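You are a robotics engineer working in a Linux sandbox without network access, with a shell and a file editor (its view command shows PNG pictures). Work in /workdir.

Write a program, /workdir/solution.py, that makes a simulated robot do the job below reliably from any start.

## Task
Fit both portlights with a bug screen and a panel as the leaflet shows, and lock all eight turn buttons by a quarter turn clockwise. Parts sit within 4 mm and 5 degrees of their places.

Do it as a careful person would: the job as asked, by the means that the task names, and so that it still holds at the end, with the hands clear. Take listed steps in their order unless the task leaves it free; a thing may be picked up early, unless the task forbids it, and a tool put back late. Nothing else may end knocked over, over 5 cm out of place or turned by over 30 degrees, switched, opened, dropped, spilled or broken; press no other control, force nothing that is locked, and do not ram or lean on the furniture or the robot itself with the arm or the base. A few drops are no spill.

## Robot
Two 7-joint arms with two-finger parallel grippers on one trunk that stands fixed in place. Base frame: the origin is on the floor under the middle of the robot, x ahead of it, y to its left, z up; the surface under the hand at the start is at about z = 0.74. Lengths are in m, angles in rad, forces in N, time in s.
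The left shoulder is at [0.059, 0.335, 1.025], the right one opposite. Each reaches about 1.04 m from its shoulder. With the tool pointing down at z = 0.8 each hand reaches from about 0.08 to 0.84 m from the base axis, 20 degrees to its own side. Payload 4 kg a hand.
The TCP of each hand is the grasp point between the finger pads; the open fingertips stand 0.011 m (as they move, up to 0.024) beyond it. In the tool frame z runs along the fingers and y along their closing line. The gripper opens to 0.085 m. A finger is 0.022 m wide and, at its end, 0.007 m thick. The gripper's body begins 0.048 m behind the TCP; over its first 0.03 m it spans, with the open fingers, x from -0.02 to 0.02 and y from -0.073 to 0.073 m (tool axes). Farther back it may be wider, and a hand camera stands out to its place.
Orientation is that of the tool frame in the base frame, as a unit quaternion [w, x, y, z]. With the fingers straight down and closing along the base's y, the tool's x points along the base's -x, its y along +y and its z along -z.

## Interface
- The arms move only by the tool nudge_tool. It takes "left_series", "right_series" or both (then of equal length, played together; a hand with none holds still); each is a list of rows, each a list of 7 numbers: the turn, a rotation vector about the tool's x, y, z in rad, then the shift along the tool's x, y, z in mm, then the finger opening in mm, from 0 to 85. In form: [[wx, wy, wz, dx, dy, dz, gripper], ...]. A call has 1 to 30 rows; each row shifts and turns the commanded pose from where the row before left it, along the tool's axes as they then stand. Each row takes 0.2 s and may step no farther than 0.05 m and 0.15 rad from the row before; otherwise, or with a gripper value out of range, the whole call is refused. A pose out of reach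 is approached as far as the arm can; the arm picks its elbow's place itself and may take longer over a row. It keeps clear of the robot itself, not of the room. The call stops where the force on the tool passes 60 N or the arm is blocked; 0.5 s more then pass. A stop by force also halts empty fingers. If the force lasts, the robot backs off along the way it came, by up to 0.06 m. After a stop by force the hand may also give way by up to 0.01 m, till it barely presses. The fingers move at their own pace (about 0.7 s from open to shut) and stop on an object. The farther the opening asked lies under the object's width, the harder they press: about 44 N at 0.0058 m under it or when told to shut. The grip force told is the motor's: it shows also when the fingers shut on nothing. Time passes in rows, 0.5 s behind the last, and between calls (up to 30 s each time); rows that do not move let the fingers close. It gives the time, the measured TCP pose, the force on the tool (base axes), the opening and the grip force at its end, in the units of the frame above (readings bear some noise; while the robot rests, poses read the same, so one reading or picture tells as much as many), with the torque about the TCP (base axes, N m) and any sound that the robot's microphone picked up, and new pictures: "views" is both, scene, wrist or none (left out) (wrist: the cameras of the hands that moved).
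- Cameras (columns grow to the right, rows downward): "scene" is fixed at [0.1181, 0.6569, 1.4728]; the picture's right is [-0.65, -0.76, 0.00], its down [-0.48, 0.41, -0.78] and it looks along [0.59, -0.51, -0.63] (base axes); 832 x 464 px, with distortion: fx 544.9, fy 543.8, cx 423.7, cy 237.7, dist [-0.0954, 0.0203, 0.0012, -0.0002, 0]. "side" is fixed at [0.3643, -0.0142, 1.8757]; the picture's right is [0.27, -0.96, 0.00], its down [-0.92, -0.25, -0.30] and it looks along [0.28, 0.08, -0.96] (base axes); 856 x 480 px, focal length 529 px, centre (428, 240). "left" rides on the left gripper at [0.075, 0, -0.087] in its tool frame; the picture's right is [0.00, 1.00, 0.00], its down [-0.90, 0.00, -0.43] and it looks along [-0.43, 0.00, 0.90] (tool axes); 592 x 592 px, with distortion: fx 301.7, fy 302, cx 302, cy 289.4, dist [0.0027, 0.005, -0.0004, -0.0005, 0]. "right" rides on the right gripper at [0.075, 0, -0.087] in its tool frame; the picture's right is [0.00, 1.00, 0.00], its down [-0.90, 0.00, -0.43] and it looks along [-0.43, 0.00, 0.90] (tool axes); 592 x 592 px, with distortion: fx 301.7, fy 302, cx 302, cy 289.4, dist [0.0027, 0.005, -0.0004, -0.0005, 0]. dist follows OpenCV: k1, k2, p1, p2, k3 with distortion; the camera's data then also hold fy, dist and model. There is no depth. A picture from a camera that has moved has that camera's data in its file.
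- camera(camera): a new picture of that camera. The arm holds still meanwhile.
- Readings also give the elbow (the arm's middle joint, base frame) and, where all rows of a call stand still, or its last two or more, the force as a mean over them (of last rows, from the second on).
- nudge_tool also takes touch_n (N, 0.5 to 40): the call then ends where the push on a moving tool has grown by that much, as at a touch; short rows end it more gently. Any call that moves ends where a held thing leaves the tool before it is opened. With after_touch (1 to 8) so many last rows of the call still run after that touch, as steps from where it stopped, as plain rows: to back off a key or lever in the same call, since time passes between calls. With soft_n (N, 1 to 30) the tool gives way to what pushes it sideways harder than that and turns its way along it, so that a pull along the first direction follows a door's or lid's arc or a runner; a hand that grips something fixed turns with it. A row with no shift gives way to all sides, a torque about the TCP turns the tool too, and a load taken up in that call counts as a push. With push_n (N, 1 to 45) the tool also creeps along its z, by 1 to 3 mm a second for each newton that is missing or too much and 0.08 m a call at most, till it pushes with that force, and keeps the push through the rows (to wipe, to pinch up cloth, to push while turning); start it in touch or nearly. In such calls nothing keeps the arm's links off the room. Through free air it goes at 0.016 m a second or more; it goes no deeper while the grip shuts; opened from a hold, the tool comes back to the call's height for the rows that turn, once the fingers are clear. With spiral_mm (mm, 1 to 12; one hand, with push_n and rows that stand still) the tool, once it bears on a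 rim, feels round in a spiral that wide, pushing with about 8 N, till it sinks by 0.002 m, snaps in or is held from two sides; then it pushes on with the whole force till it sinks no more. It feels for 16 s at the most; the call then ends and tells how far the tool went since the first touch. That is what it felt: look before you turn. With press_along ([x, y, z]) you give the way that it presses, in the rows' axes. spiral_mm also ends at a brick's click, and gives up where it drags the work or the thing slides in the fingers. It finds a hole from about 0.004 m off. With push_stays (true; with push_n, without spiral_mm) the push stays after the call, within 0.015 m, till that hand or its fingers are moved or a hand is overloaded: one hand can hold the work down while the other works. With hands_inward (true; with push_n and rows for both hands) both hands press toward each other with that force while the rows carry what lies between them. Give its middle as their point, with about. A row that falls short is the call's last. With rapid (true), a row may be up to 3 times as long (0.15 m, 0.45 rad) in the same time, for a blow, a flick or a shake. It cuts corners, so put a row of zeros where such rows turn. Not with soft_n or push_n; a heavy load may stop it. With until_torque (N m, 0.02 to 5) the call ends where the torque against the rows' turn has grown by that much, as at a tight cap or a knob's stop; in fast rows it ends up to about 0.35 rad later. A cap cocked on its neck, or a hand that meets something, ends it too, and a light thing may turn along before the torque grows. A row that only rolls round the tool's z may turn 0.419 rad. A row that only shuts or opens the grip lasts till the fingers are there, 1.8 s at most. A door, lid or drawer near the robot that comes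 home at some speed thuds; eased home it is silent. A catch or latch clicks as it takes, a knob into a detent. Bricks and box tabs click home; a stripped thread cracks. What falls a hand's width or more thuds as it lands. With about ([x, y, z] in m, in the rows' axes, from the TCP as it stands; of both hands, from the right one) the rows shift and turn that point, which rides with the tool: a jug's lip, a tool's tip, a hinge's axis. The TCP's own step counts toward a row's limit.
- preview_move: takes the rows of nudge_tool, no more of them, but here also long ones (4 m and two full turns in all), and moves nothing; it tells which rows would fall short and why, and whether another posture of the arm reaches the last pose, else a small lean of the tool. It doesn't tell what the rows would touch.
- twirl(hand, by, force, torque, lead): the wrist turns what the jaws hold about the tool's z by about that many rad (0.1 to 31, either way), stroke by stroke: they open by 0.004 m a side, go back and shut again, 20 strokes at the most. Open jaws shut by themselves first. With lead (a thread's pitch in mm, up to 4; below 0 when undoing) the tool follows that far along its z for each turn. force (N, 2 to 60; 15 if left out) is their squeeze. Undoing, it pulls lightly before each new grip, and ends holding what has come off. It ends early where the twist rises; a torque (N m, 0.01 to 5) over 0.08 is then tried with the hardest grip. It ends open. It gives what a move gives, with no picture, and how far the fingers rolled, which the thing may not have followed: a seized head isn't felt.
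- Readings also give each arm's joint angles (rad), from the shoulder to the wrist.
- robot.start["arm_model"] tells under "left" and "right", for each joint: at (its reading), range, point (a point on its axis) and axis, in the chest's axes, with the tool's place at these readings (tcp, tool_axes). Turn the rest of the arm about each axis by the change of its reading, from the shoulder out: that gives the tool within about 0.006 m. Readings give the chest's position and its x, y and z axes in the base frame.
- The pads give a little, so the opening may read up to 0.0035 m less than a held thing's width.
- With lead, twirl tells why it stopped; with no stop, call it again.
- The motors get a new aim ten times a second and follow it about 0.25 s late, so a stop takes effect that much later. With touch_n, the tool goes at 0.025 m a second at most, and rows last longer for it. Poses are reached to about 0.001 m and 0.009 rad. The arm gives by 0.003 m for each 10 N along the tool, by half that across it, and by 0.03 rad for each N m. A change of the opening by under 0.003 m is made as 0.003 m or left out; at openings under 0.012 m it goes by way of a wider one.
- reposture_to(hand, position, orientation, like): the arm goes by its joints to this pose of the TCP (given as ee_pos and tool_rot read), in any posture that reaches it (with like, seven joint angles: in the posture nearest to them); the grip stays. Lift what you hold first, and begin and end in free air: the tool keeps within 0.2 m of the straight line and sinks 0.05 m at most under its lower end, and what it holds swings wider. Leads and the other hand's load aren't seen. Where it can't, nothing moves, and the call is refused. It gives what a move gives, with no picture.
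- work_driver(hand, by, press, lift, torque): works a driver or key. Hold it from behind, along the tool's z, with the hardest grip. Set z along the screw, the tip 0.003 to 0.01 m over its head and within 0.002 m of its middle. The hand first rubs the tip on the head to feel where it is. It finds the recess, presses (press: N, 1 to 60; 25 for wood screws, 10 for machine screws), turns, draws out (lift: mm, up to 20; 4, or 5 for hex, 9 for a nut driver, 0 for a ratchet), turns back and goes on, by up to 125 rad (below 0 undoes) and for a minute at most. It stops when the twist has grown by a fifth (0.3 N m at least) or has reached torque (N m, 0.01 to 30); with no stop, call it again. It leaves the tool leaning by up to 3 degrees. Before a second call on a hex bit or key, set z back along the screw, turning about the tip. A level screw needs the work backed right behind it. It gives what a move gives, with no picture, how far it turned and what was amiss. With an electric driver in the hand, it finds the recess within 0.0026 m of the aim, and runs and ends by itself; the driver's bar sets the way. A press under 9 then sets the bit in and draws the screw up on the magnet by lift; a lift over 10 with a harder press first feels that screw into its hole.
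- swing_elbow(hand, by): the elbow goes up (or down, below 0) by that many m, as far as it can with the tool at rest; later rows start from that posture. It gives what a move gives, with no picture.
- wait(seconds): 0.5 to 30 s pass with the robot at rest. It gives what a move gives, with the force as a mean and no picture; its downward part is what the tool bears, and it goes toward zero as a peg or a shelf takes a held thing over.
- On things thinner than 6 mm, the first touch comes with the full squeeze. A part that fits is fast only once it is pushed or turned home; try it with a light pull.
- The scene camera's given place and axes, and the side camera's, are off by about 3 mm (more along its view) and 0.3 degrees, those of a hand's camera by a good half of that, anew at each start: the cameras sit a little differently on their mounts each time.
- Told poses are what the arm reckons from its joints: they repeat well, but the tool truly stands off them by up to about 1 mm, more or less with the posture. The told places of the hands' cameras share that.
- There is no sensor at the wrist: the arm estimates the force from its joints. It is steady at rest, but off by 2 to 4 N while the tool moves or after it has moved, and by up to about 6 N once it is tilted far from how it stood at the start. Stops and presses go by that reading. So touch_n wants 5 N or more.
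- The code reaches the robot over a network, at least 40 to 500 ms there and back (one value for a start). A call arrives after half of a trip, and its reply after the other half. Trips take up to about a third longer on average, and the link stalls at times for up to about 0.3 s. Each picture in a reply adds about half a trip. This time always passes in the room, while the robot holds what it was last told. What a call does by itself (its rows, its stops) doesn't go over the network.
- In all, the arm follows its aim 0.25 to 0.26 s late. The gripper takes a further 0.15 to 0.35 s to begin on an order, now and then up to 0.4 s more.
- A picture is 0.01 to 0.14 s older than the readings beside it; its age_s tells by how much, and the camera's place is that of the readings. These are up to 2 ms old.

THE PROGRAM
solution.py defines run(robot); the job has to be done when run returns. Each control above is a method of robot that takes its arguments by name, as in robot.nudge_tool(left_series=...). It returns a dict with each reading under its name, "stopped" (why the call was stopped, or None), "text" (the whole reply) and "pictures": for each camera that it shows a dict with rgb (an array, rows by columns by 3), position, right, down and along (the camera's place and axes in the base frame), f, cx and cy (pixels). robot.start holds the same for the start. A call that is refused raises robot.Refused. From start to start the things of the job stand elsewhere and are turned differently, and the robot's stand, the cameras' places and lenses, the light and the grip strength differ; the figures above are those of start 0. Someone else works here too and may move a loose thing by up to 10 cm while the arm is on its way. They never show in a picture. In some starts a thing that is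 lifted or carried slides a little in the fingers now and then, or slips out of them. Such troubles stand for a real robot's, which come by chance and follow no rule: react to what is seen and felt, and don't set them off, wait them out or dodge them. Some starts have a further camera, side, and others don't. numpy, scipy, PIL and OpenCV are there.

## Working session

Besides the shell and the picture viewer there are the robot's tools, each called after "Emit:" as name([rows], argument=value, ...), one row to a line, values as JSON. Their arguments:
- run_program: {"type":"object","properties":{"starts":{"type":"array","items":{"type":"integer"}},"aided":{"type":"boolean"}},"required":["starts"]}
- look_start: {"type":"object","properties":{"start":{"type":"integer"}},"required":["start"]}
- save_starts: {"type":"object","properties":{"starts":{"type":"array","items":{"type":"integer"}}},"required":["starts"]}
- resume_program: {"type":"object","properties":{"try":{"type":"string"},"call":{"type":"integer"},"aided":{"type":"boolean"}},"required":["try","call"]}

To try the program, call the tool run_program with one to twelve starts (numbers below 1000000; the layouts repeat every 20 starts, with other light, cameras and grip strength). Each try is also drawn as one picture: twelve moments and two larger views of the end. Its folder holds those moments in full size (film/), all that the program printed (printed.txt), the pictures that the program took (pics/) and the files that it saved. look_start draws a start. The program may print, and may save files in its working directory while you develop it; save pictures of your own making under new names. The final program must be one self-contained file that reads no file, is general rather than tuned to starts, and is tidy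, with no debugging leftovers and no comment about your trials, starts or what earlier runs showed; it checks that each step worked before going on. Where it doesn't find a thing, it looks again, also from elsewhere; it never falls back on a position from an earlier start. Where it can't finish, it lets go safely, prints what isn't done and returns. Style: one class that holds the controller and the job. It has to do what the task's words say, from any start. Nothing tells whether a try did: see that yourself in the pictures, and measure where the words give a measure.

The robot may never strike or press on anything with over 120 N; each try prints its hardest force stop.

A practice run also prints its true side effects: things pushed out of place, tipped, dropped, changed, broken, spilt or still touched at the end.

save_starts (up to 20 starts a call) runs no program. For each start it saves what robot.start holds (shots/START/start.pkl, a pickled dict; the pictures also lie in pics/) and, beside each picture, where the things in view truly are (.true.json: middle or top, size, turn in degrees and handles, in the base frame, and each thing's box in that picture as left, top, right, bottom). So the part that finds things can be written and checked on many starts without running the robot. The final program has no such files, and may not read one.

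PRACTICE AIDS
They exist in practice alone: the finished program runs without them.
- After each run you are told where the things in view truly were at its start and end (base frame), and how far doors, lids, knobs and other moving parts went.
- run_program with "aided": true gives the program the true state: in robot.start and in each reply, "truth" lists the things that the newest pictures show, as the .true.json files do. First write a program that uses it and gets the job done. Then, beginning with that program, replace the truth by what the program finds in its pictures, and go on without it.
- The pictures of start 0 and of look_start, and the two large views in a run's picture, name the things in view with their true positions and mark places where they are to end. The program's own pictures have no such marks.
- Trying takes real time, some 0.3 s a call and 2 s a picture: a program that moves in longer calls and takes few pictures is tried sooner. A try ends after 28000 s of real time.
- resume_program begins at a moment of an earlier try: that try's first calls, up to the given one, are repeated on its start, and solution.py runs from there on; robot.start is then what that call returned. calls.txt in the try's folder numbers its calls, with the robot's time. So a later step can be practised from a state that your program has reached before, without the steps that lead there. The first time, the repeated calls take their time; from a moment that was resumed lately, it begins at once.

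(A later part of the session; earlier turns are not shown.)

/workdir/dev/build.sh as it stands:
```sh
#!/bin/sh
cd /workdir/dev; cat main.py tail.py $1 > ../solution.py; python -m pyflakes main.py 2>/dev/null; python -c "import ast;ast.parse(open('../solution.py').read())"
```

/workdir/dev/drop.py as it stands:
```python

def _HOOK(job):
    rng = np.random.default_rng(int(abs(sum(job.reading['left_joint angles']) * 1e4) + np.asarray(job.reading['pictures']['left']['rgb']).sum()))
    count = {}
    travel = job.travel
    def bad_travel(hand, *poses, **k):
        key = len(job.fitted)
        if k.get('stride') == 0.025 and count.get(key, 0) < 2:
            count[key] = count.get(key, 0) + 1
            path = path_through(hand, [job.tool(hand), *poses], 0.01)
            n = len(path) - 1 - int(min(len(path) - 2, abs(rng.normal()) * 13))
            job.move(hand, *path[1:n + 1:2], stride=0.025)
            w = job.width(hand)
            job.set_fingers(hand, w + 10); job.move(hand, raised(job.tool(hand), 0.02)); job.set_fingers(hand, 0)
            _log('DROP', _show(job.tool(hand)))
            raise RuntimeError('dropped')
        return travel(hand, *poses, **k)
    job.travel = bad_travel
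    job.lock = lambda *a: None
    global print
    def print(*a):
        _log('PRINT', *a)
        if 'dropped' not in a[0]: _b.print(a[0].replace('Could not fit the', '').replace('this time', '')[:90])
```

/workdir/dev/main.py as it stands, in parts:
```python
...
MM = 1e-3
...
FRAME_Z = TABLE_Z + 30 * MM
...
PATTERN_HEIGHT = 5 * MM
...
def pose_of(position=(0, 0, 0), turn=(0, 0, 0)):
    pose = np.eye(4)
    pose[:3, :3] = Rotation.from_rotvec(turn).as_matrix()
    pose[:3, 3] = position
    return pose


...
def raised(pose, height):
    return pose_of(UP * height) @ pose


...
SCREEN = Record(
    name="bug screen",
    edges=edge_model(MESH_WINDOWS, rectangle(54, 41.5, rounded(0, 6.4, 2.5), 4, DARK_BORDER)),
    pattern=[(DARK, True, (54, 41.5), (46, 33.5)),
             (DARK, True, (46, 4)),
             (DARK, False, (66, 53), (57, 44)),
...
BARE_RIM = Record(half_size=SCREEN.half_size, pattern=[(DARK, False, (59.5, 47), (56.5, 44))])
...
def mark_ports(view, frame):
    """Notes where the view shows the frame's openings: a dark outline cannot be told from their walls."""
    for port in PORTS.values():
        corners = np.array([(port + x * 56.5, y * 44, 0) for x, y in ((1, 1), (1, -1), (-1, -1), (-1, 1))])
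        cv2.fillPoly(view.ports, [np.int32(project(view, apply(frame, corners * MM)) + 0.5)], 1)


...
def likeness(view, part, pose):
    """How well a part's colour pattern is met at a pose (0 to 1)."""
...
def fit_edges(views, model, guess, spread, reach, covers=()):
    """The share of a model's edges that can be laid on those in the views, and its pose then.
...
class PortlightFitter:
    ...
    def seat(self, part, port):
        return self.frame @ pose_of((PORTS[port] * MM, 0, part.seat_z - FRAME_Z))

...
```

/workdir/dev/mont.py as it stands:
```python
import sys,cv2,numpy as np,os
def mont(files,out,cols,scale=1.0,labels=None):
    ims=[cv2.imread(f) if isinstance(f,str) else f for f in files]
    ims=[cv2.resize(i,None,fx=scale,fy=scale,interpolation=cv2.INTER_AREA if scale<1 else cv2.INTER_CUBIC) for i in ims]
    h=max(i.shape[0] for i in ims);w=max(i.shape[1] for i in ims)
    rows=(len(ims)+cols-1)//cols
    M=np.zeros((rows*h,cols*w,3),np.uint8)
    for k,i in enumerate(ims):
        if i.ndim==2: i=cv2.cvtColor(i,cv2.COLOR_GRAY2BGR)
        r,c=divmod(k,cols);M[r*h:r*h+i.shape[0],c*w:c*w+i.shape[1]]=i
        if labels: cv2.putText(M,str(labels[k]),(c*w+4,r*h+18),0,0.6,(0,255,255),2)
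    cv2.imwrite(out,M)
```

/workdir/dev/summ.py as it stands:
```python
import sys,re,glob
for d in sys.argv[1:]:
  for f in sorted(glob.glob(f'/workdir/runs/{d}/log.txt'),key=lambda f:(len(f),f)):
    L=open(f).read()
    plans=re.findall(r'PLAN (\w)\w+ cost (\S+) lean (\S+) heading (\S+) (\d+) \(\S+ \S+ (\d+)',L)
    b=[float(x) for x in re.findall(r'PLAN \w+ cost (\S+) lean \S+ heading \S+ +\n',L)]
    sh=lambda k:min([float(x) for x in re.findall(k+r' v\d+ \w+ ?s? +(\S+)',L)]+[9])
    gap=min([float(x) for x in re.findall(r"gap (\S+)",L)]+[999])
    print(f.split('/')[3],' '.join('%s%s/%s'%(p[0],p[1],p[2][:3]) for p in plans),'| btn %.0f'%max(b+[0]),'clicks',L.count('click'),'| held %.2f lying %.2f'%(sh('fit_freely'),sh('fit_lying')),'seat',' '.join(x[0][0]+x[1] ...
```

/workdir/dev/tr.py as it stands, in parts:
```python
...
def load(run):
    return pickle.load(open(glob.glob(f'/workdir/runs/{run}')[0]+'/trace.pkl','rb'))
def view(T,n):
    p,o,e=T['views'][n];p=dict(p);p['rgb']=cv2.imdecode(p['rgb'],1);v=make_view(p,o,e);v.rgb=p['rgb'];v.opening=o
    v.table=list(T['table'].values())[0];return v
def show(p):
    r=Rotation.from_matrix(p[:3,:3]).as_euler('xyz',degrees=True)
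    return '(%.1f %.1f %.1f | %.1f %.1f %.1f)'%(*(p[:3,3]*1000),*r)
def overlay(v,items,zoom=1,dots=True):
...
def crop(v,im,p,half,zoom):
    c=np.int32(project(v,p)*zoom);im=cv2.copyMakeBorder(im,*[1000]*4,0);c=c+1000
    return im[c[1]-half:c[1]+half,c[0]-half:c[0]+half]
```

Emit:
run_program(starts=[10,11,14,17,24,26,27])

```text
start 10: the program ran to its end; ended at 388 s after 170 calls; force stops 0; side effects: none; picture: runs/013_start10/film.png
truly, at the start (base frame, m): bug screen middle [0.848, 0.276, 0.75], turned 75.0 degrees; blue window panel middle [0.635, -0.326, 0.753], turned 174.0 degrees; bug screen middle [0.829, -0.378, 0.75], turned -84.0 degrees; beige shade panel middle [0.637, 0.348, 0.753], turned 177.0 degrees; sixth portlight turn button middle [0.599, -0.18, 0.782], turned to 0.0 degrees (shut 0.0, open 90.0); fifth portlight turn button middle [0.599, -0.08, 0.782], turned to 0.0 degrees (shut 0.0, open 90.0); eighth portlight turn button middle [0.721, -0.18, 0.782], turned to 0.0 degrees (shut 0.0, open 90.0); seventh portlight turn button middle [0.721, -0.08, 0.782], turned to 0.0 degrees (shut 0.0, open 90.0); first portlight turn button middle [0.599, 0.22, 0.782], turned to 0.0 degrees (shut 0.0, open 90.0); second portlight turn button middle [0.599, 0.12, 0.782], turned to 0.0 degrees (shut 0.0, open 90.0); third portlight turn button middle [0.721, 0.22, 0.782], turned to 0.0 degrees (shut 0.0, open 90.0); fourth portlight turn button middle [0.721, 0.12, 0.782], turned to 0.0 degrees (shut 0.0, open 90.0)
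truly, at the end (base frame, m): bug screen middle [0.66, 0.17, 0.757], turned 90.0 degrees; blue window panel middle [0.661, 0.17, 0.783], turned 90.0 degrees; bug screen middle [0.66, -0.13, 0.757], turned -90.0 degrees; beige shade panel middle [0.66, -0.13, 0.783], turned -90.0 degrees; white kit box left lid wing middle [0.607, -0.728, 0.741], turned to 0.0 degrees (shut 90.0, open 0.0); white kit box lid flap middle [0.71, -0.646, 0.741], turned to 0.0 degrees (shut 90.0, open 0.0)
truly, parts that move: sixth portlight turn button turns from 0 (shut) to 90 (open) degrees: 0 at the start, 0 to 90 on the way, 90 at the end; fifth portlight turn button turns from 0 (shut) to 90 (open) degrees: 0 at the start, 0 to 90 on the way, 90 at the end; eighth portlight turn button turns from 0 (shut) to 90 (open) degrees: 0 at the start, 0 to 90 on the way, 90 at the end; seventh portlight turn button turns from 0 (shut) to 90 (open) degrees: 0 at the start, 0 to 90 on the way, 90 at the end; first portlight turn button turns from 0 (shut) to 90 (open) degrees: 0 at the start, 0 to 90 on the way, 90 at the end; second portlight turn button turns from 0 (shut) to 90 (open) degrees: 0 at the start, 0 to 90 on the way, 90 at the end; third portlight turn button turns from 0 (shut) to 90 (open) degrees: 0 at the start, 0 to 90 on the way, 90 at the end; fourth portlight turn button turns from 0 (shut) to 90 (open) degrees: 0 at the start, 0 to 90 on the way, 90 at the end
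All done.

start 11: the program ran to its end; ended at 371 s after 170 calls; force stops 0; side effects: none; picture: runs/013_start11/film.png
truly, at the start (base frame, m): bug screen middle [0.934, 0.316, 0.75], turned 105.0 degrees; blue window panel middle [0.65, -0.406, 0.753], turned -61.0 degrees; bug screen middle [0.823, -0.368, 0.75], turned 84.0 degrees; beige shade panel middle [0.723, 0.311, 0.753], turned -93.0 degrees; sixth portlight turn button middle [0.599, -0.23, 0.782], turned to 0.0 degrees (shut 0.0, open 90.0); first portlight turn button middle [0.599, 0.17, 0.782], turned to 0.0 degrees (shut 0.0, open 90.0); second portlight turn button middle [0.599, 0.07, 0.782], turned to 0.0 degrees (shut 0.0, open 90.0); fifth portlight turn button middle [0.599, -0.13, 0.782], turned to 0.0 degrees (shut 0.0, open 90.0); eighth portlight turn button middle [0.721, -0.23, 0.782], turned to 0.0 degrees (shut 0.0, open 90.0); third portlight turn button middle [0.721, 0.17, 0.782], turned to 0.0 degrees (shut 0.0, open 90.0); seventh portlight turn button middle [0.721, -0.13, 0.782], turned to 0.0 degrees (shut 0.0, open 90.0); fourth portlight turn button middle [0.721, 0.07, 0.782], turned to 0.0 degrees (shut 0.0, open 90.0)
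truly, at the end (base frame, m): bug screen middle [0.661, 0.12, 0.757], turned 90.0 degrees; blue window panel middle [0.66, 0.12, 0.783], turned -91.0 degrees; bug screen middle [0.661, -0.179, 0.757], turned 90.0 degrees; beige shade panel middle [0.659, -0.181, 0.783], turned -90.0 degrees; sixth portlight turn button middle [0.599, -0.23, 0.782], turned to 90.0 degrees (shut 0.0, open 90.0); white kit box left lid wing middle [0.607, -0.778, 0.741], turned to 0.0 degrees (shut 90.0, open 0.0)
truly, parts that move: sixth portlight turn button turns from 0 (shut) to 90 (open) degrees: 0 at the start, 0 to 90 on the way, 90 at the end; first portlight turn button turns from 0 (shut) to 90 (open) degrees: 0 at the start, 0 to 90 on the way, 90 at the end; second portlight turn button turns from 0 (shut) to 90 (open) degrees: 0 at the start, 0 to 90 on the way, 90 at the end; fifth portlight turn button turns from 0 (shut) to 90 (open) degrees: 0 at the start, 0 to 90 on the way, 90 at the end; eighth portlight turn button turns from 0 (shut) to 90 (open) degrees: 0 at the start, 0 to 90 on the way, 90 at the end; third portlight turn button turns from 0 (shut) to 90 (open) degrees: 0 at the start, 0 to 90 on the way, 90 at the end; seventh portlight turn button turns from 0 (shut) to 90 (open) degrees: 0 at the start, 0 to 90 on the way, 90 at the end; fourth portlight turn button turns from 0 (shut) to 90 (open) degrees: 0 at the start, 0 to 90 on the way, 90 at the end
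All done.

start 14: the program ran to its end; ended at 444 s after 175 calls; force stops 0; side effects: none; picture: runs/013_start14/film.png
truly, at the start (base frame, m): bug screen middle [0.833, 0.445, 0.75], turned 21.0 degrees; blue window panel middle [0.684, -0.407, 0.753], turned 89.0 degrees; bug screen middle [0.909, -0.232, 0.75], turned 7.0 degrees; beige shade panel middle [0.638, 0.41, 0.753], turned -178.0 degrees; sixth portlight turn button middle [0.599, -0.13, 0.782], turned to 0.0 degrees (shut 0.0, open 90.0); fifth portlight turn button middle [0.599, -0.03, 0.782], turned to 0.0 degrees (shut 0.0, open 90.0); eighth portlight turn button middle [0.721, -0.13, 0.782], turned to 0.0 degrees (shut 0.0, open 90.0); seventh portlight turn button middle [0.721, -0.03, 0.782], turned to 0.0 degrees (shut 0.0, open 90.0); second portlight turn button middle [0.599, 0.17, 0.782], turned to 0.0 degrees (shut 0.0, open 90.0)
truly, at the end (base frame, m): bug screen middle [0.659, 0.22, 0.757], turned 90.0 degrees; blue window panel middle [0.66, 0.22, 0.783], turned -90.0 degrees; bug screen middle [0.66, -0.08, 0.757], turned 90.0 degrees; beige shade panel middle [0.661, -0.081, 0.783], turned 90.0 degrees; white kit box left lid wing middle [0.607, -0.678, 0.741], turned to 0.0 degrees (shut 90.0, open 0.0); first portlight turn button middle [0.599, 0.27, 0.782], turned to 90.0 degrees (shut 0.0, open 90.0); white kit box lid flap middle [0.71, -0.596, 0.741], turned to 0.0 degrees (shut 90.0, open 0.0); white kit box left back ear middle [0.596, -0.771, 0.741], turned to 0.0 degrees (shut 90.0, open 0.0)
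truly, parts that move: sixth portlight turn button turns from 0 (shut) to 90 (open) degrees: 0 at the start, 0 to 90 on the way, 90 at the end; fifth portlight turn button turns from 0 (shut) to 90 (open) degrees: 0 at the start, 0 to 90 on the way, 90 at the end; eighth portlight turn button turns from 0 (shut) to 90 (open) degrees: 0 at the start, 0 to 90 on the way, 90 at the end; seventh portlight turn button turns from 0 (shut) to 90 (open) degrees: 0 at the start, 0 to 90 on the way, 90 at the end; second portlight turn button turns from 0 (shut) to 90 (open) degrees: 0 at the start, 0 to 90 on the way, 90 at the end; first portlight turn button turns from 0 (shut) to 90 (open) degrees: 0 at the start, 0 to 90 on the way, 90 at the end; third portlight turn button turns from 0 (shut) to 90 (open) degrees: 0 at the start, 0 to 90 on the way, 90 at the end; fourth portlight turn button turns from 0 (shut) to 90 (open) degrees: 0 at the start, 0 to 90 on the way, 90 at the end
Could not fit the right bug screen this time: the bug screen is no longer where it was.
All done.

start 17: the program ran to its end; ended at 387 s after 166 calls; force stops 0; side effects: none; picture: runs/013_start17/film.png
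truly, at the start (base frame, m): bug screen middle [0.896, 0.446, 0.75], turned 53.0 degrees; blue window panel middle [0.617, -0.313, 0.753], turned 106.0 degrees; bug screen middle [0.899, -0.335, 0.75], turned -129.0 degrees; beige shade panel middle [0.648, 0.409, 0.753], turned 77.0 degrees; sixth portlight turn button middle [0.599, -0.13, 0.782], turned to 0.0 degrees (shut 0.0, open 90.0); fifth portlight turn button middle [0.599, -0.03, 0.782], turned to 0.0 degrees (shut 0.0, open 90.0); first portlight turn button middle [0.599, 0.27, 0.782], turned to 0.0 degrees (shut 0.0, open 90.0); eighth portlight turn button middle [0.721, -0.13, 0.782], turned to 0.0 degrees (shut 0.0, open 90.0); second portlight turn button middle [0.599, 0.17, 0.782], turned to 0.0 degrees (shut 0.0, open 90.0); seventh portlight turn button middle [0.721, -0.03, 0.782], turned to 0.0 degrees (shut 0.0, open 90.0); third portlight turn button middle [0.721, 0.27, 0.782], turned to 0.0 degrees (shut 0.0, open 90.0); fourth portlight turn button middle [0.721, 0.17, 0.782], turned to 0.0 degrees (shut 0.0, open 90.0)
truly, at the end (base frame, m): bug screen middle [0.66, 0.22, 0.757], turned 91.0 degrees; blue window panel middle [0.66, 0.218, 0.783], turned 90.0 degrees; bug screen middle [0.661, -0.08, 0.757], turned -90.0 degrees; beige shade panel middle [0.661, -0.082, 0.783], turned 90.0 degrees; white kit box left lid wing middle [0.607, -0.678, 0.741], turned to 0.0 degrees (shut 90.0, open 0.0); first portlight turn button middle [0.599, 0.27, 0.782], turned to 90.0 degrees (shut 0.0, open 90.0); white kit box lid flap middle [0.71, -0.596, 0.741], turned to 0.0 degrees (shut 90.0, open 0.0); white kit box left back ear middle [0.596, -0.771, 0.741], turned to 0.0 degrees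 (shut 90.0, open 0.0)
truly, parts that move: sixth portlight turn button turns from 0 (shut) to 90 (open) degrees: 0 at the start, 0 to 90 on the way, 90 at the end; fifth portlight turn button turns from 0 (shut) to 90 (open) degrees: 0 at the start, 0 to 90 on the way, 90 at the end; first portlight turn button turns from 0 (shut) to 90 (open) degrees: 0 at the start, 0 to 90 on the way, 90 at the end; eighth portlight turn button turns from 0 (shut) to 90 (open) degrees: 0 at the start, 0 to 90 on the way, 90 at the end; second portlight turn button turns from 0 (shut) to 90 (open) degrees: 0 at the start, 0 to 90 on the way, 90 at the end; seventh portlight turn button turns from 0 (shut) to 90 (open) degrees: 0 at the start, 0 to 90 on the way, 90 at the end; third portlight turn button turns from 0 (shut) to 90 (open) degrees: 0 at the start, 0 to 90 on the way, 90 at the end; fourth portlight turn button turns from 0 (shut) to 90 (open) degrees: 0 at the start, 0 to 90 on the way, 90 at the end
All done.

start 24: the program ran to its end; ended at 436 s after 170 calls; force stops 0; side effects: none; picture: runs/013_start24/film.png
truly, at the start (base frame, m): bug screen middle [0.886, 0.374, 0.75], turned 107.0 degrees; blue window panel middle [0.621, -0.353, 0.753], turned 83.0 degrees; bug screen middle [0.834, -0.275, 0.75], turned -62.0 degrees; beige shade panel middle [0.663, 0.424, 0.753], turned -137.0 degrees; first portlight turn button middle [0.599, 0.27, 0.782], turned to 0.0 degrees (shut 0.0, open 90.0); sixth portlight turn button middle [0.599, -0.13, 0.782], turned to 0.0 degrees (shut 0.0, open 90.0); fifth portlight turn button middle [0.599, -0.03, 0.782], turned to 0.0 degrees (shut 0.0, open 90.0); second portlight turn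 button middle [0.599, 0.17, 0.782], turned to 0.0 degrees (shut 0.0, open 90.0); third portlight turn button middle [0.721, 0.27, 0.782], turned to 0.0 degrees (shut 0.0, open 90.0); eighth portlight turn button middle [0.721, -0.13, 0.782], turned to 0.0 degrees (shut 0.0, open 90.0); seventh portlight turn button middle [0.721, -0.03, 0.782], turned to 0.0 degrees (shut 0.0, open 90.0); fourth portlight turn button middle [0.721, 0.17, 0.782], turned to 0.0 degrees (shut 0.0, open 90.0)
truly, at the end (base frame, m): bug screen middle [0.66, 0.219, 0.757], turned 90.0 degrees; blue window panel middle [0.66, 0.22, 0.783], turned 90.0 degrees; bug screen middle [0.659, -0.08, 0.757], turned -90.0 degrees; beige shade panel middle [0.661, -0.08, 0.783], turned -90.0 degrees; white kit box left lid wing middle [0.607, -0.678, 0.741], turned to 0.0 degrees (shut 90.0, open 0.0); first portlight turn button middle [0.599, 0.27, 0.782], turned to 90.0 degrees (shut 0.0, open 90.0); white kit box lid flap middle [0.71, -0.596, 0.741], turned to 0.0 degrees (shut 90.0, open 0.0); white kit box left back ear middle [0.596, -0.771, 0.741], turned to 0.0 degrees (shut 90.0, open 0.0)
truly, parts that move: first portlight turn button turns from 0 (shut) to 90 (open) degrees: 0 at the start, 0 to 90 on the way, 90 at the end; sixth portlight turn button turns from 0 (shut) to 90 (open) degrees: 0 at the start, 0 to 90 on the way, 90 at the end; fifth portlight turn button turns from 0 (shut) to 90 (open) degrees: 0 at the start, 0 to 90 on the way, 90 at the end; second portlight turn button turns from 0 (shut) to 90 (open) degrees: 0 at the start, 0 to 90 on the way, 90 at the end; third portlight turn button turns from 0 (shut) to 90 (open) degrees: 0 at the start, 0 to 90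 on the way, 90 at the end; eighth portlight turn button turns from 0 (shut) to 90 (open) degrees: 0 at the start, 0 to 90 on the way, 90 at the end; seventh portlight turn button turns from 0 (shut) to 90 (open) degrees: 0 at the start, 0 to 90 on the way, 90 at the end; fourth portlight turn button turns from 0 (shut) to 90 (open) degrees: 0 at the start, 0 to 90 on the way, 90 at the end
All done.

start 26: the program ran to its end; ended at 422 s after 168 calls; force stops 0; side effects: none; picture: runs/013_start26/film.png
truly, at the start (base frame, m): bug screen middle [0.86, 0.289, 0.75], turned -135.0 degrees; blue window panel middle [0.653, -0.381, 0.753], turned -167.0 degrees; bug screen middle [0.84, -0.393, 0.75], turned -15.0 degrees; beige shade panel middle [0.64, 0.316, 0.753], turned -102.0 degrees; first portlight turn button middle [0.599, 0.17, 0.782], turned to 0.0 degrees (shut 0.0, open 90.0); sixth portlight turn button middle [0.599, -0.23, 0.782], turned to 0.0 degrees (shut 0.0, open 90.0); second portlight turn button middle [0.599, 0.07, 0.782], turned to 0.0 degrees (shut 0.0, open 90.0); fifth portlight turn button middle [0.599, -0.13, 0.782], turned to 0.0 degrees (shut 0.0, open 90.0); eighth portlight turn button middle [0.721, -0.23, 0.782], turned to 0.0 degrees (shut 0.0, open 90.0); third portlight turn button middle [0.721, 0.17, 0.782], turned to 0.0 degrees (shut 0.0, open 90.0); seventh portlight turn button middle [0.721, -0.13, 0.782], turned to 0.0 degrees (shut 0.0, open 90.0); fourth portlight turn button middle [0.721, 0.07, 0.782], turned to 0.0 degrees (shut 0.0, open 90.0)
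truly, at the end (base frame, m): bug screen middle [0.66, 0.12, 0.757], turned 90.0 degrees; blue window panel middle [0.66, 0.12, 0.783], turned -90.0 degrees; bug screen middle [0.66, -0.181, 0.757], turned 90.0 degrees; beige shade panel middle [0.661, -0.181, 0.783], turned -90.0 degrees; white kit box left lid wing middle [0.608, -0.777, 0.741], turned to 0.0 degrees (shut 90.0, open 0.0); sixth portlight turn button middle [0.599, -0.23, 0.782], turned to 90.0 degrees (shut 0.0, open 90.0)
truly, parts that move: first portlight turn button turns from 0 (shut) to 90 (open) degrees: 0 at the start, 0 to 90 on the way, 90 at the end; sixth portlight turn button turns from 0 (shut) to 90 (open) degrees: 0 at the start, 0 to 90 on the way, 90 at the end; second portlight turn button turns from 0 (shut) to 90 (open) degrees: 0 at the start, 0 to 90 on the way, 90 at the end; fifth portlight turn button turns from 0 (shut) to 90 (open) degrees: 0 at the start, 0 to 90 on the way, 90 at the end; eighth portlight turn button turns from 0 (shut) to 90 (open) degrees: 0 at the start, 0 to 90 on the way, 90 at the end; third portlight turn button turns from 0 (shut) to 90 (open) degrees: 0 at the start, 0 to 90 on the way, 90 at the end; seventh portlight turn button turns from 0 (shut) to 90 (open) degrees: 0 at the start, 0 to 90 on the way, 90 at the end; fourth portlight turn button turns from 0 (shut) to 90 (open) degrees: 0 at the start, 0 to 90 on the way, 90 at the end
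All done.

start 27: the program ran to its end; ended at 413 s after 174 calls; force stops 0; side effects: none; picture: runs/013_start27/film.png
truly, at the start (base frame, m): bug screen middle [0.823, 0.338, 0.75], turned 103.0 degrees; blue window panel middle [0.659, -0.389, 0.753], turned 104.0 degrees; bug screen middle [0.925, -0.301, 0.75], turned 95.0 degrees; beige shade panel middle [0.65, 0.328, 0.753], turned 175.0 degrees; sixth portlight turn button middle [0.599, -0.23, 0.782], turned to 0.0 degrees (shut 0.0, open 90.0); fifth portlight turn button middle [0.599, -0.13, 0.782], turned to 0.0 degrees (shut 0.0, open 90.0); eighth portlight turn button middle [0.721, -0.23, 0.782], turned to 0.0 degrees (shut 0.0, open 90.0); seventh portlight turn button middle [0.721, -0.13, 0.782], turned to 0.0 degrees (shut 0.0, open 90.0); first portlight turn button middle [0.599, 0.17, 0.782], turned to 0.0 degrees (shut 0.0, open 90.0); second portlight turn button middle [0.599, 0.07, 0.782], turned to 0.0 degrees (shut 0.0, open 90.0); fourth portlight turn button middle [0.721, 0.07, 0.782], turned to 0.0 degrees (shut 0.0, open 90.0); third portlight turn button middle [0.721, 0.17, 0.782], turned to 0.0 degrees (shut 0.0, open 90.0)
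truly, at the end (base frame, m): bug screen middle [0.659, 0.12, 0.757], turned 90.0 degrees; blue window panel middle [0.661, 0.119, 0.783], turned 90.0 degrees; bug screen middle [0.661, -0.181, 0.757], turned 90.0 degrees; beige shade panel middle [0.66, -0.18, 0.783], turned 90.0 degrees; white kit box left lid wing middle [0.607, -0.778, 0.741], turned to 0.0 degrees (shut 90.0, open 0.0); sixth portlight turn button middle [0.599, -0.23, 0.782], turned to 90.0 degrees (shut 0.0, open 90.0)
truly, parts that move: sixth portlight turn button turns from 0 (shut) to 90 (open) degrees: 0 at the start, 0 to 90 on the way, 90 at the end; fifth portlight turn button turns from 0 (shut) to 90 (open) degrees: 0 at the start, 0 to 90 on the way, 90 at the end; eighth portlight turn button turns from 0 (shut) to 90 (open) degrees: 0 at the start, 0 to 90 on the way, 90 at the end; seventh portlight turn button turns from 0 (shut) to 90 (open) degrees: 0 at the start, 0 to 90 on the way, 90 at the end; first portlight turn button turns from 0 (shut) to 90 (open) degrees: 0 at the start, 0 to 90 on the way, 90 at the end; second portlight turn button turns from 0 (shut) to 90 (open) degrees: 0 at the start, 0 to 90 on the way, 90 at the end; fourth portlight turn button turns from 0 (shut) to 90 (open) degrees: 0 at the start, 0 to 90 on the way, 90 at the end; third portlight turn button turns from 0 (shut) to 90 (open) degrees: 0 at the start, 0 to 90 on the way, 90 at the end
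Could not fit the left bug screen this time: the bug screen is no longer where it was.
All done.
```

```bash
cd /workdir/dev; python summ.py '013_*'; for s in 14 27; do echo == $s; grep -n -B14 -A14 "PRINT Could" ../runs/013_start$s/log.txt | cut -c1-190; done
```

```text
013_start10 l1.2/0.4 r1.1/0.4 r1.0/0.5 l0.6/0.4 | btn 0 clicks 8 | held 0.94 lying 0.84 seat T.68 T.74 stops 3 short 3 gap 68.0
013_start11 l3.8/0.6 r1.0/0.3 r0.6/0.4 l2.3/0.4 | btn 0 clicks 8 | held 0.90 lying 0.80 seat T.76 T.76 stops 3 short 0 gap 43.0
013_start14 l0.4/0.3 r2.4/0.5 r3.6/0.7 r3.6/0.6 l0.4/0.3 | btn 0 clicks 8 | held 0.91 lying 0.28 seat T.72 T.69 stops 3 short 0 gap 48.0
013_start17 l3.0/0.7 r3.4/0.8 l2.2/0.7 l0.4/0.3 | btn 0 clicks 8 | held 0.88 lying 0.83 seat T.62 T.53 stops 2 short 0 gap 24.0
013_start24 l3.8/0.4 r1.2/0.4 r3.3/0.7 l0.4/0.3 | btn 0 clicks 8 | held 0.89 lying 0.66 seat T.39 T.59 stops 2 short 0 gap 35.0
013_start26 l2.1/0.5 r0.6/0.4 r0.6/0.4 l2.2/0.6 | btn 0 clicks 8 | held 0.89 lying 0.76 seat T.63 T.76 stops 2 short 0 gap 43.0
013_start27 l1.0/0.3 l1.0/0.3 r5.0/0.6 r0.7/0.3 l1.2/0.5 | btn 0 clicks 8 | held 0.89 lying 0.41 seat T.55 T.70 stops 2 short 0 gap 45.0
== 14
49-  send l 3  t=119 (659.0 205.7 899.0 | 179.0 -17.6 90.3) F [1.1, 0.4, 0.1] w 0.0853 q [ 0.3  0.9 -0.   1.   0.3  1.4 -2. ]  
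50-    seated v15 bug s True 0.72 0.76
51-attempt t=120 ['fit the right bug screen', 'bug screen', 'right']
52-  send l 19  t=126 (539.3 330.0 1080.0 | 179.7 -34.6 0.4) F [-0.8, -1.1, -1.5] w 0.0853 q [-0.2  0.  -0.2  1.9  0.   0.6 -0. ]  
53-  send r 7  t=128 (538.4 -331.3 1080.4 | -179.9 -34.4 0.2) F [2.2, 0.1, 0.2] w 0.0853 q [-0.3  0.  -0.3  1.9  0.   0.6  0. ]  
54-    detect v16 bug screen ['(909.1 -234.2 739.5 | -0.0 0.1 7.0)', '(657.7 221.2 772.0 | -0.4 -0.5 90.0)']
55-  send l 7  t=137 (450.9 530.0 1079.5 | -179.9 -22.8 25.3) F [-0.8, -0.3, -1.9] w 0.0853 q [-0.5  0.   0.   1.8 -0.   0.9  0.1]  
56-  preview every row is in reach
57-  PLAN right cost 2.4 lean 0.50 heading 7 14 (660.1 -81.1 746.5 | 0.0 0.0 90.1) slew 0 gap 113 130
58-  send r 11  t=141 (887.4 -238.0 890.1 | -180.0 -28.4 7.0) F [0.3, -1.1, 0.4] w 0.0853 q [ 0.   1.1 -0.3  0.6  0.3  0.9 -0.1]  
59-    fit_lying v18 bug s 0.92 (908.2 -233.4 740.0 | -0.0 0.0 7.0) d [-0.  -0.1 -0.  -0.8  0.9  0.5]
60-pick_up t=142 ['bug screen']
61-  send r 3  t=144 (900.6 -235.6 803.8 | -179.9 -28.7 6.7) F [1.0, 0.9, 0.9] w 0.0444 q [ 0.   1.2 -0.3  0.6  0.3  0.8 -0.1]  
62-    fit_lying v19 bug s 0.28 (912.1 -216.9 714.0 | -3.1 -31.3 10.0) d [ -2.2 -31.4   2.1   5.9  15.9 -26. ]
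63:PRINT Could not fit the right bug screen this time: the bug screen is no longer where it was.
64-let_go t=146 ['left']
65-let_go t=146 ['right']
66-  send r 6  t=148 (899.4 -234.7 879.7 | -180.0 -28.7 6.9) F [1.6, 0.1, -0.5] w 0.0444 q [ 0.   1.2 -0.3  0.5  0.3  0.9 -0.1]  
67-attempt t=148 ['fit the right bug screen', 'bug screen', 'right']
68-  send l 7  t=150 (541.5 329.0 1079.9 | -179.9 -34.4 0.3) F [1.3, 1.9, 0.8] w 0.0853 q [-0.2  0.  -0.2  1.9  0.   0.6 -0. ]  
69-  send r 13  t=154 (540.4 -331.3 1081.1 | 179.9 -34.4 0.3) F [0.8, 1.0, -0.8] w 0.0848 q [-0.3  0.  -0.3  1.9  0.   0.6  0. ]  
70-    detect v20 bug screen ['(941.3 -286.8 739.5 | 0.0 0.1 6.8)', '(658.5 221.2 770.6 | -0.3 -0.5 90.1)']
71-  send l 7  t=162 (450.2 530.4 1080.3 | 179.7 -22.6 25.8) F [-0.4, -1.7, -0.9] w 0.0853 q [-0.5  0.   0.   1.8 -0.   0.9  0.1]  
72-  preview every row is in reach
73-  PLAN right cost 3.6 lean 0.70 heading 17 14 (660.1 -81.1 746.5 | 0.0 0.0 90.1) slew 10 gap 98 91
74-  send r 11  t=165 (912.0 -293.7 885.0 | -179.8 -39.9 16.9) F [0.8, -1.0, -0.3] w 0.0848 q [-0.2  1.1 -0.4  0.8  0.1  0.6  0.3]  
75-    fit_lying v22 bug s 0.93 (940.4 -285.8 739.8 | -0.0 0.0 6.8) d [-0.  -0.1 -0.  -0.8  1.   0.2]
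76-pick_up t=166 ['bug screen']
77-  send r 3  t=167 (930.7 -289.6 803.6 | 179.6 -40.3 16.8) F [-0.5, -0.4, 1.3] w 0.0448 q [-0.1  1.2 -0.3  0.8  0.1  0.5  0.3]  
== 27
20-    fit_edges v7 edges 0.91 (662.1 -29.7 772.1 | -0.1 -0.1 90.2) d [-0.  -0.1 -0.1  2.6 -1.1  2.8]
21-  PORT right [ 660.28 -179.91  770.15] [-2.17 -0.08  1.38]
22-attempt t=66 ['fit the left bug screen', 'bug screen', 'left']
23-  send l 7  t=69 (540.6 331.2 1080.4 | 179.9 -34.2 0.0) F [0.0, 1.5, 0.8] w 0.0851 q [-0.6  0.1 -0.6  1.9  0.1  0.6 -0. ]  
24-  send r 20  t=74 (540.0 -329.1 1080.9 | 180.0 -34.6 0.1) F [0.2, -1.2, -1.0] w 0.0851 q [-0.5  0.  -0.6  1.9  0.1  0.6 -0. ]  
25-    detect v8 bug screen ['(928.0 -300.8 739.6 | 0.1 -0.0 95.1)', '(823.3 338.7 739.5 | 0.1 -0.0 103.5)']
26-  send r 7  t=82 (449.5 -529.2 1080.3 | 179.9 -23.0 -25.7) F [1.8, -0.6, -0.4] w 0.0851 q [-0.8  0.  -0.3  1.8  0.   0.9  0. ]  
27-  preview every row is in reach
28-  PLAN left cost 1.0 lean 0.30 heading 14 36 (660.1 120.1 746.7 | 0.0 0.0 90.0) slew -0 gap 45 44
29-  send l 9  t=84 (810.7 336.4 892.7 | -179.7 -17.2 13.7) F [1.1, 0.6, 0.7] w 0.0851 q [-0.1  1.  -0.4  0.8  0.5  1.1 -0.4]  
30-    fit_lying v10 bug s 0.91 (823.2 338.6 740.3 | 0.0 -0.0 103.6) d [-0.  -0.   0.  -0.   0.1  0.8]
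31-pick_up t=85 ['bug screen']
32-  send l 3  t=87 (817.7 336.9 803.5 | 179.8 -16.9 13.7) F [-0.8, 0.8, 0.2] w 0.0662 q [-0.1  1.1 -0.4  0.8  0.5  1.  -0.5]  
33-    fit_lying v11 bug s 0.41 (802.2 345.1 737.3 | 4.3 0.5 103.3) d [ 4.3  0.5 -0.3 11.3 18.9 -2.9]
34:PRINT Could not fit the left bug screen this time: the bug screen is no longer where it was.
35-let_go t=88 ['left']
36-  send l 6  t=90 (818.1 336.6 879.2 | 179.7 -16.9 13.7) F [0.0, -0.1, 0.7] w 0.0662 q [-0.1  1.1 -0.4  0.7  0.5  1.1 -0.4]  
37-let_go t=90 ['right']
38-attempt t=90 ['fit the left bug screen', 'bug screen', 'left']
39-  send l 11  t=93 (540.1 330.2 1080.5 | -179.8 -34.4 -0.3) F [0.7, 0.0, -0.4] w 0.0851 q [-0.6  0.1 -0.6  1.9  0.1  0.6 -0.1]  
40-  send r 7  t=96 (539.5 -331.5 1080.1 | 180.0 -34.6 -0.4) F [1.4, 0.5, -0.6] w 0.0851 q [-0.5  0.  -0.5  1.9  0.   0.6 -0. ]  
41-    detect v12 bug screen ['(928.2 -301.2 739.5 | 0.1 0.0 95.5)', '(794.1 384.8 739.6 | 0.1 -0.0 103.2)']
42-  send r 7  t=104 (450.9 -530.0 1079.7 | 179.9 -22.7 -25.4) F [2.4, 1.1, 0.0] w 0.0851 q [-0.7  0.  -0.2  1.8 -0.   0.9  0. ]  
43-  preview every row is in reach
44-  PLAN left cost 1.0 lean 0.30 heading 13 36 (660.1 120.1 746.7 | 0.0 0.0 90.0) slew -0 gap 95 90
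45-  send l 8  t=106 (781.1 381.5 891.7 | 179.8 -16.9 13.1) F [0.5, 0.3, 1.6] w 0.0851 q [-0.2  1.  -0.4  0.9  0.4  1.  -0.4]  
46-    fit_lying v14 bug s 0.90 (793.9 384.6 740.4 | 0.0 -0.0 103.2) d [-0.1 -0.  -0.  -0.1  0.2  0.9]
47-pick_up t=107 ['bug screen']
48-  send l 3  t=108 (788.5 383.6 804.6 | -179.6 -16.8 12.9) F [0.3, -0.8, -0.3] w 0.0662 q [-0.2  1.1 -0.3  1.   0.5  0.9 -0.4]  
```

View /workdir/runs/013_start27/film.png

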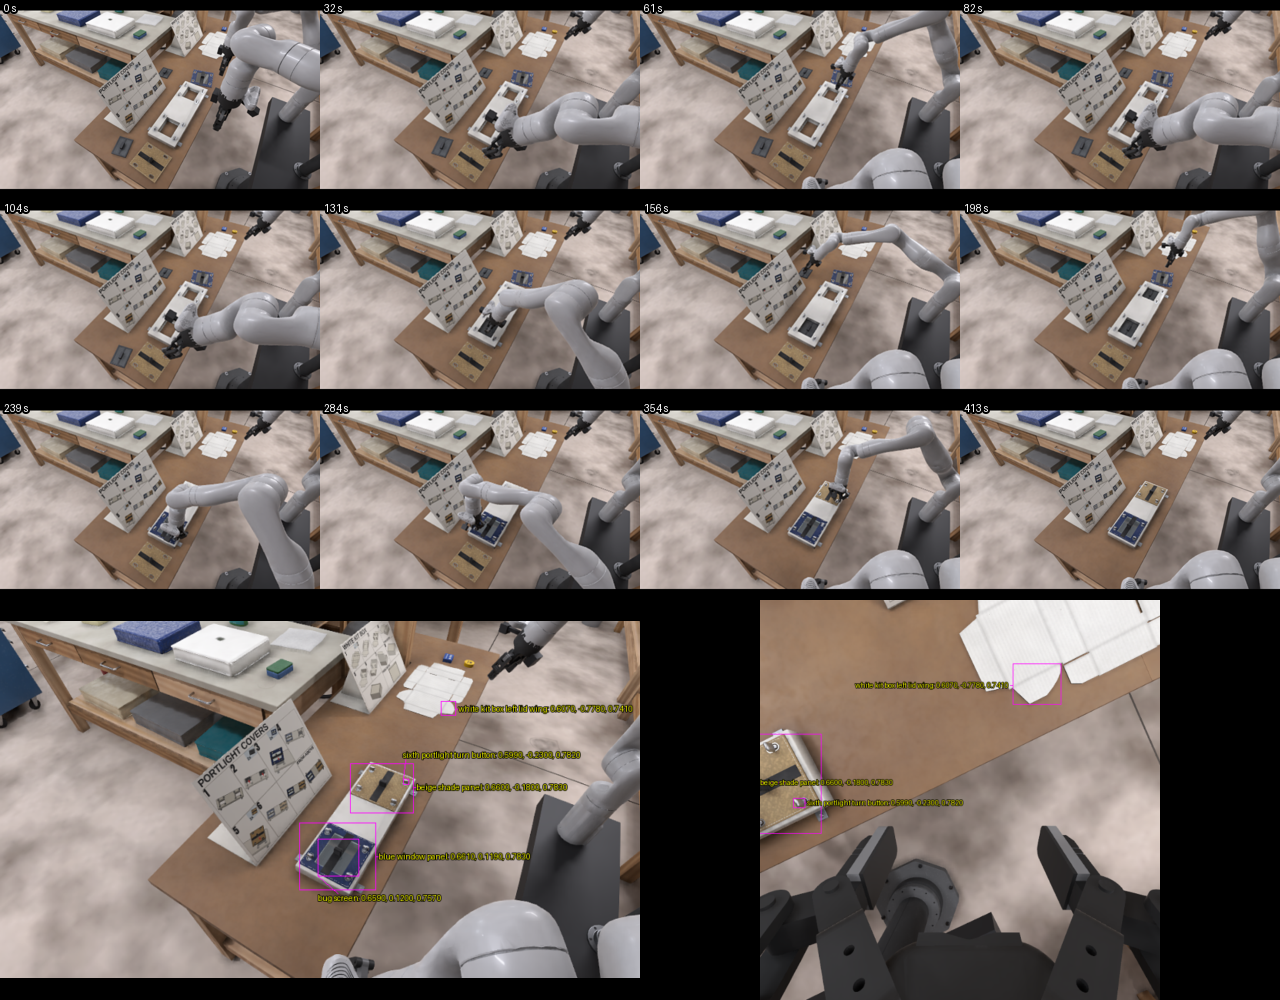

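```bash
cd /workdir/dev; grep -h "seated" ../runs/013_*/log.txt | awk '{print $3,$(NF-2),$(NF-1),$NF}' | sort | tr '\n' ';'; echo; cat > t30.py <<'E'
from tr import *
ims=[]
for run in ['013_start24','013_start17','013_start27']:
    T=load(run)
    for f in T['fits']:
        if f[1]=='seated' and 'bug' in f[2]:
            v=view(T,f[0]);mark_ports(v,T['frame']);seat=f[3]
            s,p=fit_edges([v],SCREEN.edges,seat,(0.02, 0.02, 0.002, 0.002), 2.5 * MM)
            rim = raised(seat, FRAME_Z - PATTERN_HEIGHT - seat[2, 3])
            print(run,f[0],'%.2f'%s,show(p),[round(float(x),2) for t in T['table'].values() for v.table in [t] for x in (likeness(v,SCREEN,seat),likeness(v,BARE_RIM,rim))])
            ims.append(crop(v,overlay(v,[(SCREEN,p)],2),seat[:3,3],230,2))
cv2.imwrite('m1.png',np.vstack([np.hstack(ims[:3]),np.hstack(ims[3:6])]))
E
python t30.py
```

```text
beige True 0.94 0.78;beige True 0.98 0.81;beige True 0.98 0.84;beige True 0.99 0.81;beige True 0.99 0.82;beige True 0.99 0.84;beige True 1.00 0.82;blue True 0.99 0.70;blue True 0.99 0.75;blue True 0.99 0.75;blue True 0.99 0.76;blue True 0.99 0.79;blue True 1.00 0.71;blue True 1.00 0.75;bug True 0.39 0.92;bug True 0.53 0.61;bug True 0.55 0.80;bug True 0.59 0.89;bug True 0.62 0.79;bug True 0.63 0.88;bug True 0.68 0.84;bug True 0.69 0.66;bug True 0.70 0.82;bug True 0.72 0.76;bug True 0.74 0.87;bug True 0.76 0.77;bug True 0.76 0.81;bug True 0.76 0.89;
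013_start24 15 0.39 (660.7 219.4 745.0 | 0.0 0.0 90.2) [0.92, 1.0, 0.71, 0.99]
013_start24 26 0.59 (659.6 -79.1 745.6 | 0.0 0.0 90.1) [0.71, 1.0, 0.89, 1.0]
013_start17 16 0.62 (660.0 219.9 745.7 | 0.2 0.1 90.2) [0.79, 1.0, 0.79, 1.0]
013_start17 24 0.53 (661.5 -80.2 746.1 | 0.0 -0.0 90.1) [0.58, 1.0, 0.61, 1.0]
013_start27 19 0.55 (659.1 120.1 745.0 | -0.0 0.0 90.3) [0.8, 1.0, 0.61, 0.97]
013_start27 27 0.70 (661.8 -180.8 746.2 | -0.2 0.2 90.1) [0.84, 1.0, 0.82, 1.0]
```

View /workdir/dev/m1.png

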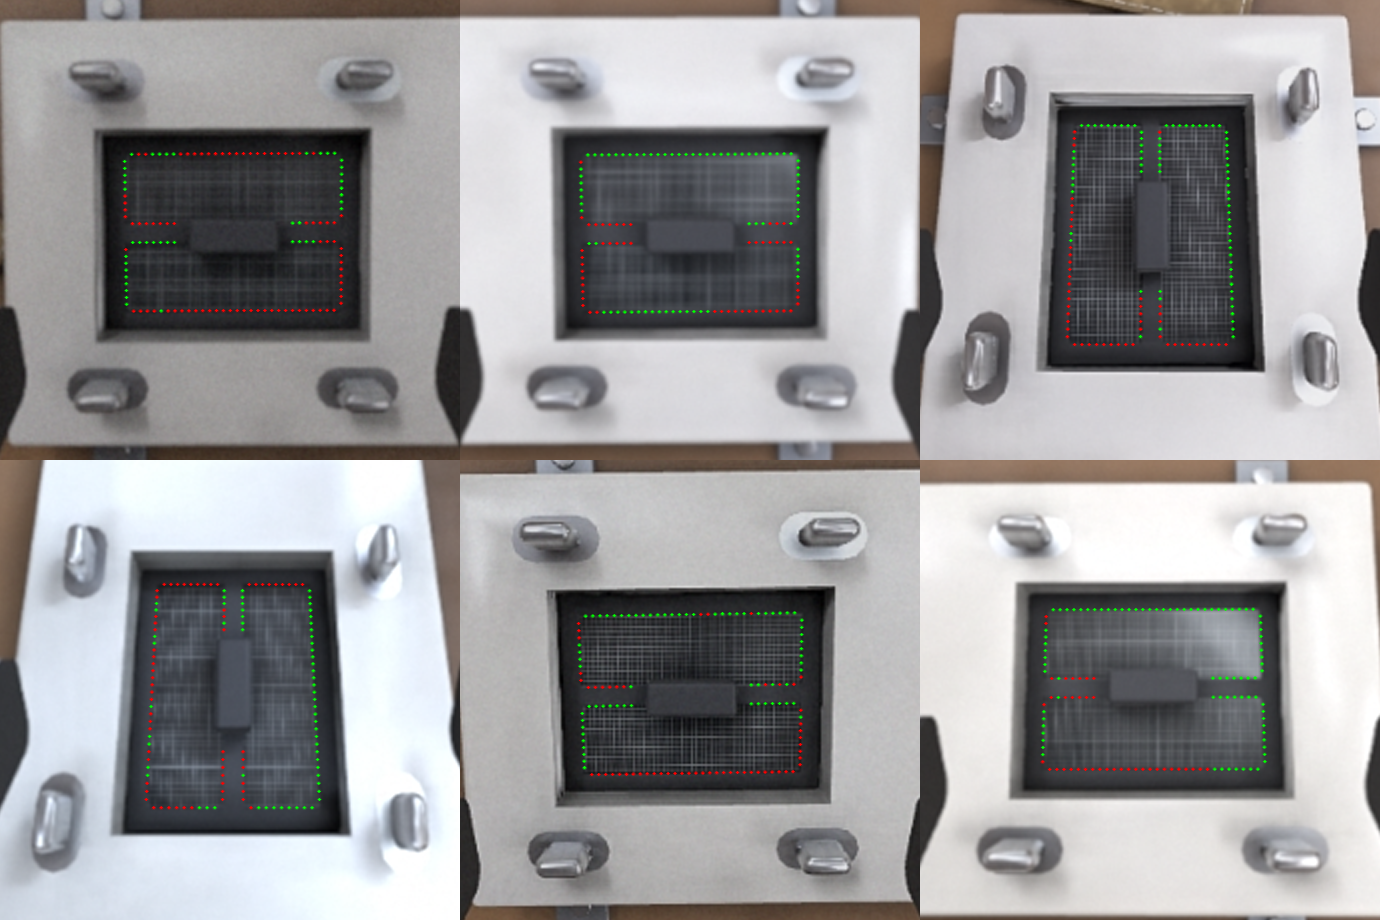

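```bash
cd /workdir/dev; cat > t31.py <<'E'
from tr import *
import glob,os
for d in sorted(glob.glob('/workdir/runs/01[0-3]_*')):
    run=os.path.basename(d)
    if not os.path.exists(d+'/trace.pkl'): continue
    T=load(run);L=open(d+'/log.txt').read()
    o=[]
    for f in T['fits']:
        if f[1]=='seated' and 'bug' in f[2]:
            v=view(T,f[0]);mark_ports(v,T['frame']);seat=f[3]
            v.table=T['table']['left' if seat[1,3]>T['frame'][1,3] else 'right']
            s,p=fit_edges([v],SCREEN.edges,seat,(0.02, 0.02, 0.002, 0.002), 2.5 * MM)
            rim = raised(seat, FRAME_Z - PATTERN_HEIGHT - seat[2, 3])
            o.append('v%d %.2f/%.2f/%.2f'%(f[0],s,likeness(v,SCREEN,seat),likeness(v,BARE_RIM,rim)))
    print(run,'  '.join(o))
    # empty ports
    e=[]
    for n,side in ((2,1),(3,1),(4,1),(5,-1),(6,-1),(7,-1)):
        v=view(T,n);mark_ports(v,T['frame']);v.table=T['table']['left' if side>0 else 'right'];seat=T['frame']@pose_of((side*0.15,0,-0.0235))
        s,p=fit_edges([v],SCREEN.edges,seat,(0.02, 0.02, 0.002, 0.002), 2.5 * MM)
        e.append((s,likeness(v,SCREEN,seat)))
    print('    empty max',np.max(e,0).round(2))
E
python t31.py
```

```text
010_start12 v20 0.82/0.82/1.00
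    empty max [0.77 0.02]
010_start13 v16 0.75/0.71/1.00  v25 0.81/0.90/1.00
    empty max [0.75 0.03]
010_start3 v15 0.63/0.88/1.00  v25 0.64/0.87/1.00
    empty max [0.77 0.02]
010_start5 v15 0.54/0.89/1.00  v23 0.86/0.85/1.00
    empty max [0.75 0.02]
010_start8 v20 0.69/0.88/1.00  v31 0.74/0.61/0.91
    empty max [0.77 0.02]
011_start12 v16 0.64/0.71/1.00  v24 0.63/0.87/1.00
    empty max [0.77 0.02]
011_start15 v15 0.85/0.89/1.00  v23 0.69/0.88/1.00
    empty max [0.77 0.01]
011_start16 v21 0.73/0.87/1.00  v30 0.71/0.71/1.00
    empty max [0.77 0.01]
011_start18 v16 0.68/0.86/1.00  v27 0.64/0.87/1.00
    empty max [0.77 0.02]
011_start19 v15 0.53/0.87/1.00  v24 0.52/0.80/1.00
    empty max [0.74 0.02]
012_start4 v20 0.32/0.35/0.80  v21 0.00/0.25/0.63  v26 0.85/0.65/1.00  v38 0.70/0.67/1.00
    empty max [0.77 0.02]
012_start6 v15 0.28/0.25/0.63  v20 0.34/0.26/0.65  v25 0.69/0.91/1.00  v38 0.82/0.67/1.00
    empty max [0.77 0.01]
012_start7 v15 0.38/0.13/0.66  v20 0.24/0.28/0.69  v25 0.67/0.85/1.00  v33 0.36/0.36/0.80  v36 0.49/0.36/0.80  v37 0.26/0.33/0.80  v42 0.45/0.45/0.79  v45 0.37/0.36/0.80  v46 0.31/0.34/0.80  v47 0.37/0.35/0.80  v52 0.71/0.85/1.00
    empty max [0.76 0.03]
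013_start10 v15 0.68/0.84/1.00  v24 0.74/0.87/1.00
    empty max [0.73 0.02]
013_start11 v16 0.76/0.89/1.00  v24 0.76/0.77/1.00
    empty max [0.73 0.03]
013_start14 v15 0.72/0.76/1.00  v27 0.69/0.66/1.00
    empty max [0.59 0.02]
013_start17 v16 0.62/0.79/1.00  v24 0.53/0.61/1.00
    empty max [0.77 0.03]
013_start24 v15 0.39/0.92/1.00  v26 0.59/0.89/1.00
    empty max [0.77 0.03]
013_start26 v15 0.63/0.88/1.00  v23 0.76/0.81/1.00
    empty max [0.77 0.02]
013_start27 v19 0.55/0.80/1.00  v27 0.70/0.82/1.00
    empty max [0.72 0.03]
```

```bash
cd /workdir/dev; python - <<'E'
s=open('main.py').read()
a="""    rim = raised(seat, FRAME_Z - PATTERN_HEIGHT - seat[2, 3])
    return share > 0.3 and likeness(view, part, seat) > 0.3 and likeness(view, BARE_RIM, rim) > 0.86
"""
b="""    match, rim = likeness(view, part, seat), raised(seat, FRAME_Z - PATTERN_HEIGHT - seat[2, 3])
    return match > 0.3 and share + match > 0.95 and likeness(view, BARE_RIM, rim) > 0.86
"""
assert s.count(a)==1
open('main.py','w').write(s.replace(a,b))
E
grep -h "fit_lying" ../runs/013_start24/log.txt | cut -c1-120; grep -c . ../runs/013_start24/log.txt; grep -n "fall short" ../runs/013_start10/log.txt | cut -c1-250; ./build.sh drop.py
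```

```text
    fit_lying v10 bug s 0.66 (886.7 374.4 739.5 | 2.8 1.2 107.2) d [2.7 1.2 0.  0.2 0.5 0.2]
    fit_lying v11 bug s 0.86 (887.0 374.8 740.0 | 0.0 0.0 107.1) d [-2.7 -1.2 -0.   0.3 -0.3  0.5]
    fit_lying v18 bug s 0.72 (834.9 -273.5 739.6 | 0.0 0.0 118.0) d [-0.1  0.  -0.   0.4  1.5  0.3]
    fit_lying v19 bug s 0.90 (834.4 -273.7 739.8 | 0.0 -0.0 117.9) d [ 0.  -0.  -0.   0.1  0.5  0.3]
    fit_lying v29 blue  0.98 (621.4 -351.6 739.3 | 0.0 -0.0 83.3) d [-0.  -0.   0.  -0.3  0.8  0.2]
    fit_lying v30 blue  1.00 (621.3 -351.9 739.8 | -0.0 -0.0 83.3) d [-0.   0.   0.  -0.3  0.1  0.4]
    fit_lying v37 beige 0.96 (663.2 424.7 739.9 | -0.0 -0.0 43.5) d [ 0.   0.  -0.   1.3  0.2 -0.6]
    fit_lying v38 beige 0.98 (663.6 424.6 739.9 | 0.1 0.1 43.5) d [ 0.1  0.1 -0.   0.1 -0.4  0. ]
223
207:  preview right hand would fall short: row 3, 4, 5, 7, 8 (row 3: joint 1 at its end (1 is at the shoulder); short by 0.012 m and 0.192 rad; another posture of t
208:  preview right hand would fall short: row 9 (row 9: joint 1 at its end (1 is at the shoulder); short by 0.019 m and 0.0 rad; another posture of the arm reaches
209:  preview right hand would fall short: row 2, 3, 4, 5, 6, 7, 8 (row 2: joint 1 at its end (1 is at the shoulder); short by 0.004 m and 0.052 rad; another postur
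```

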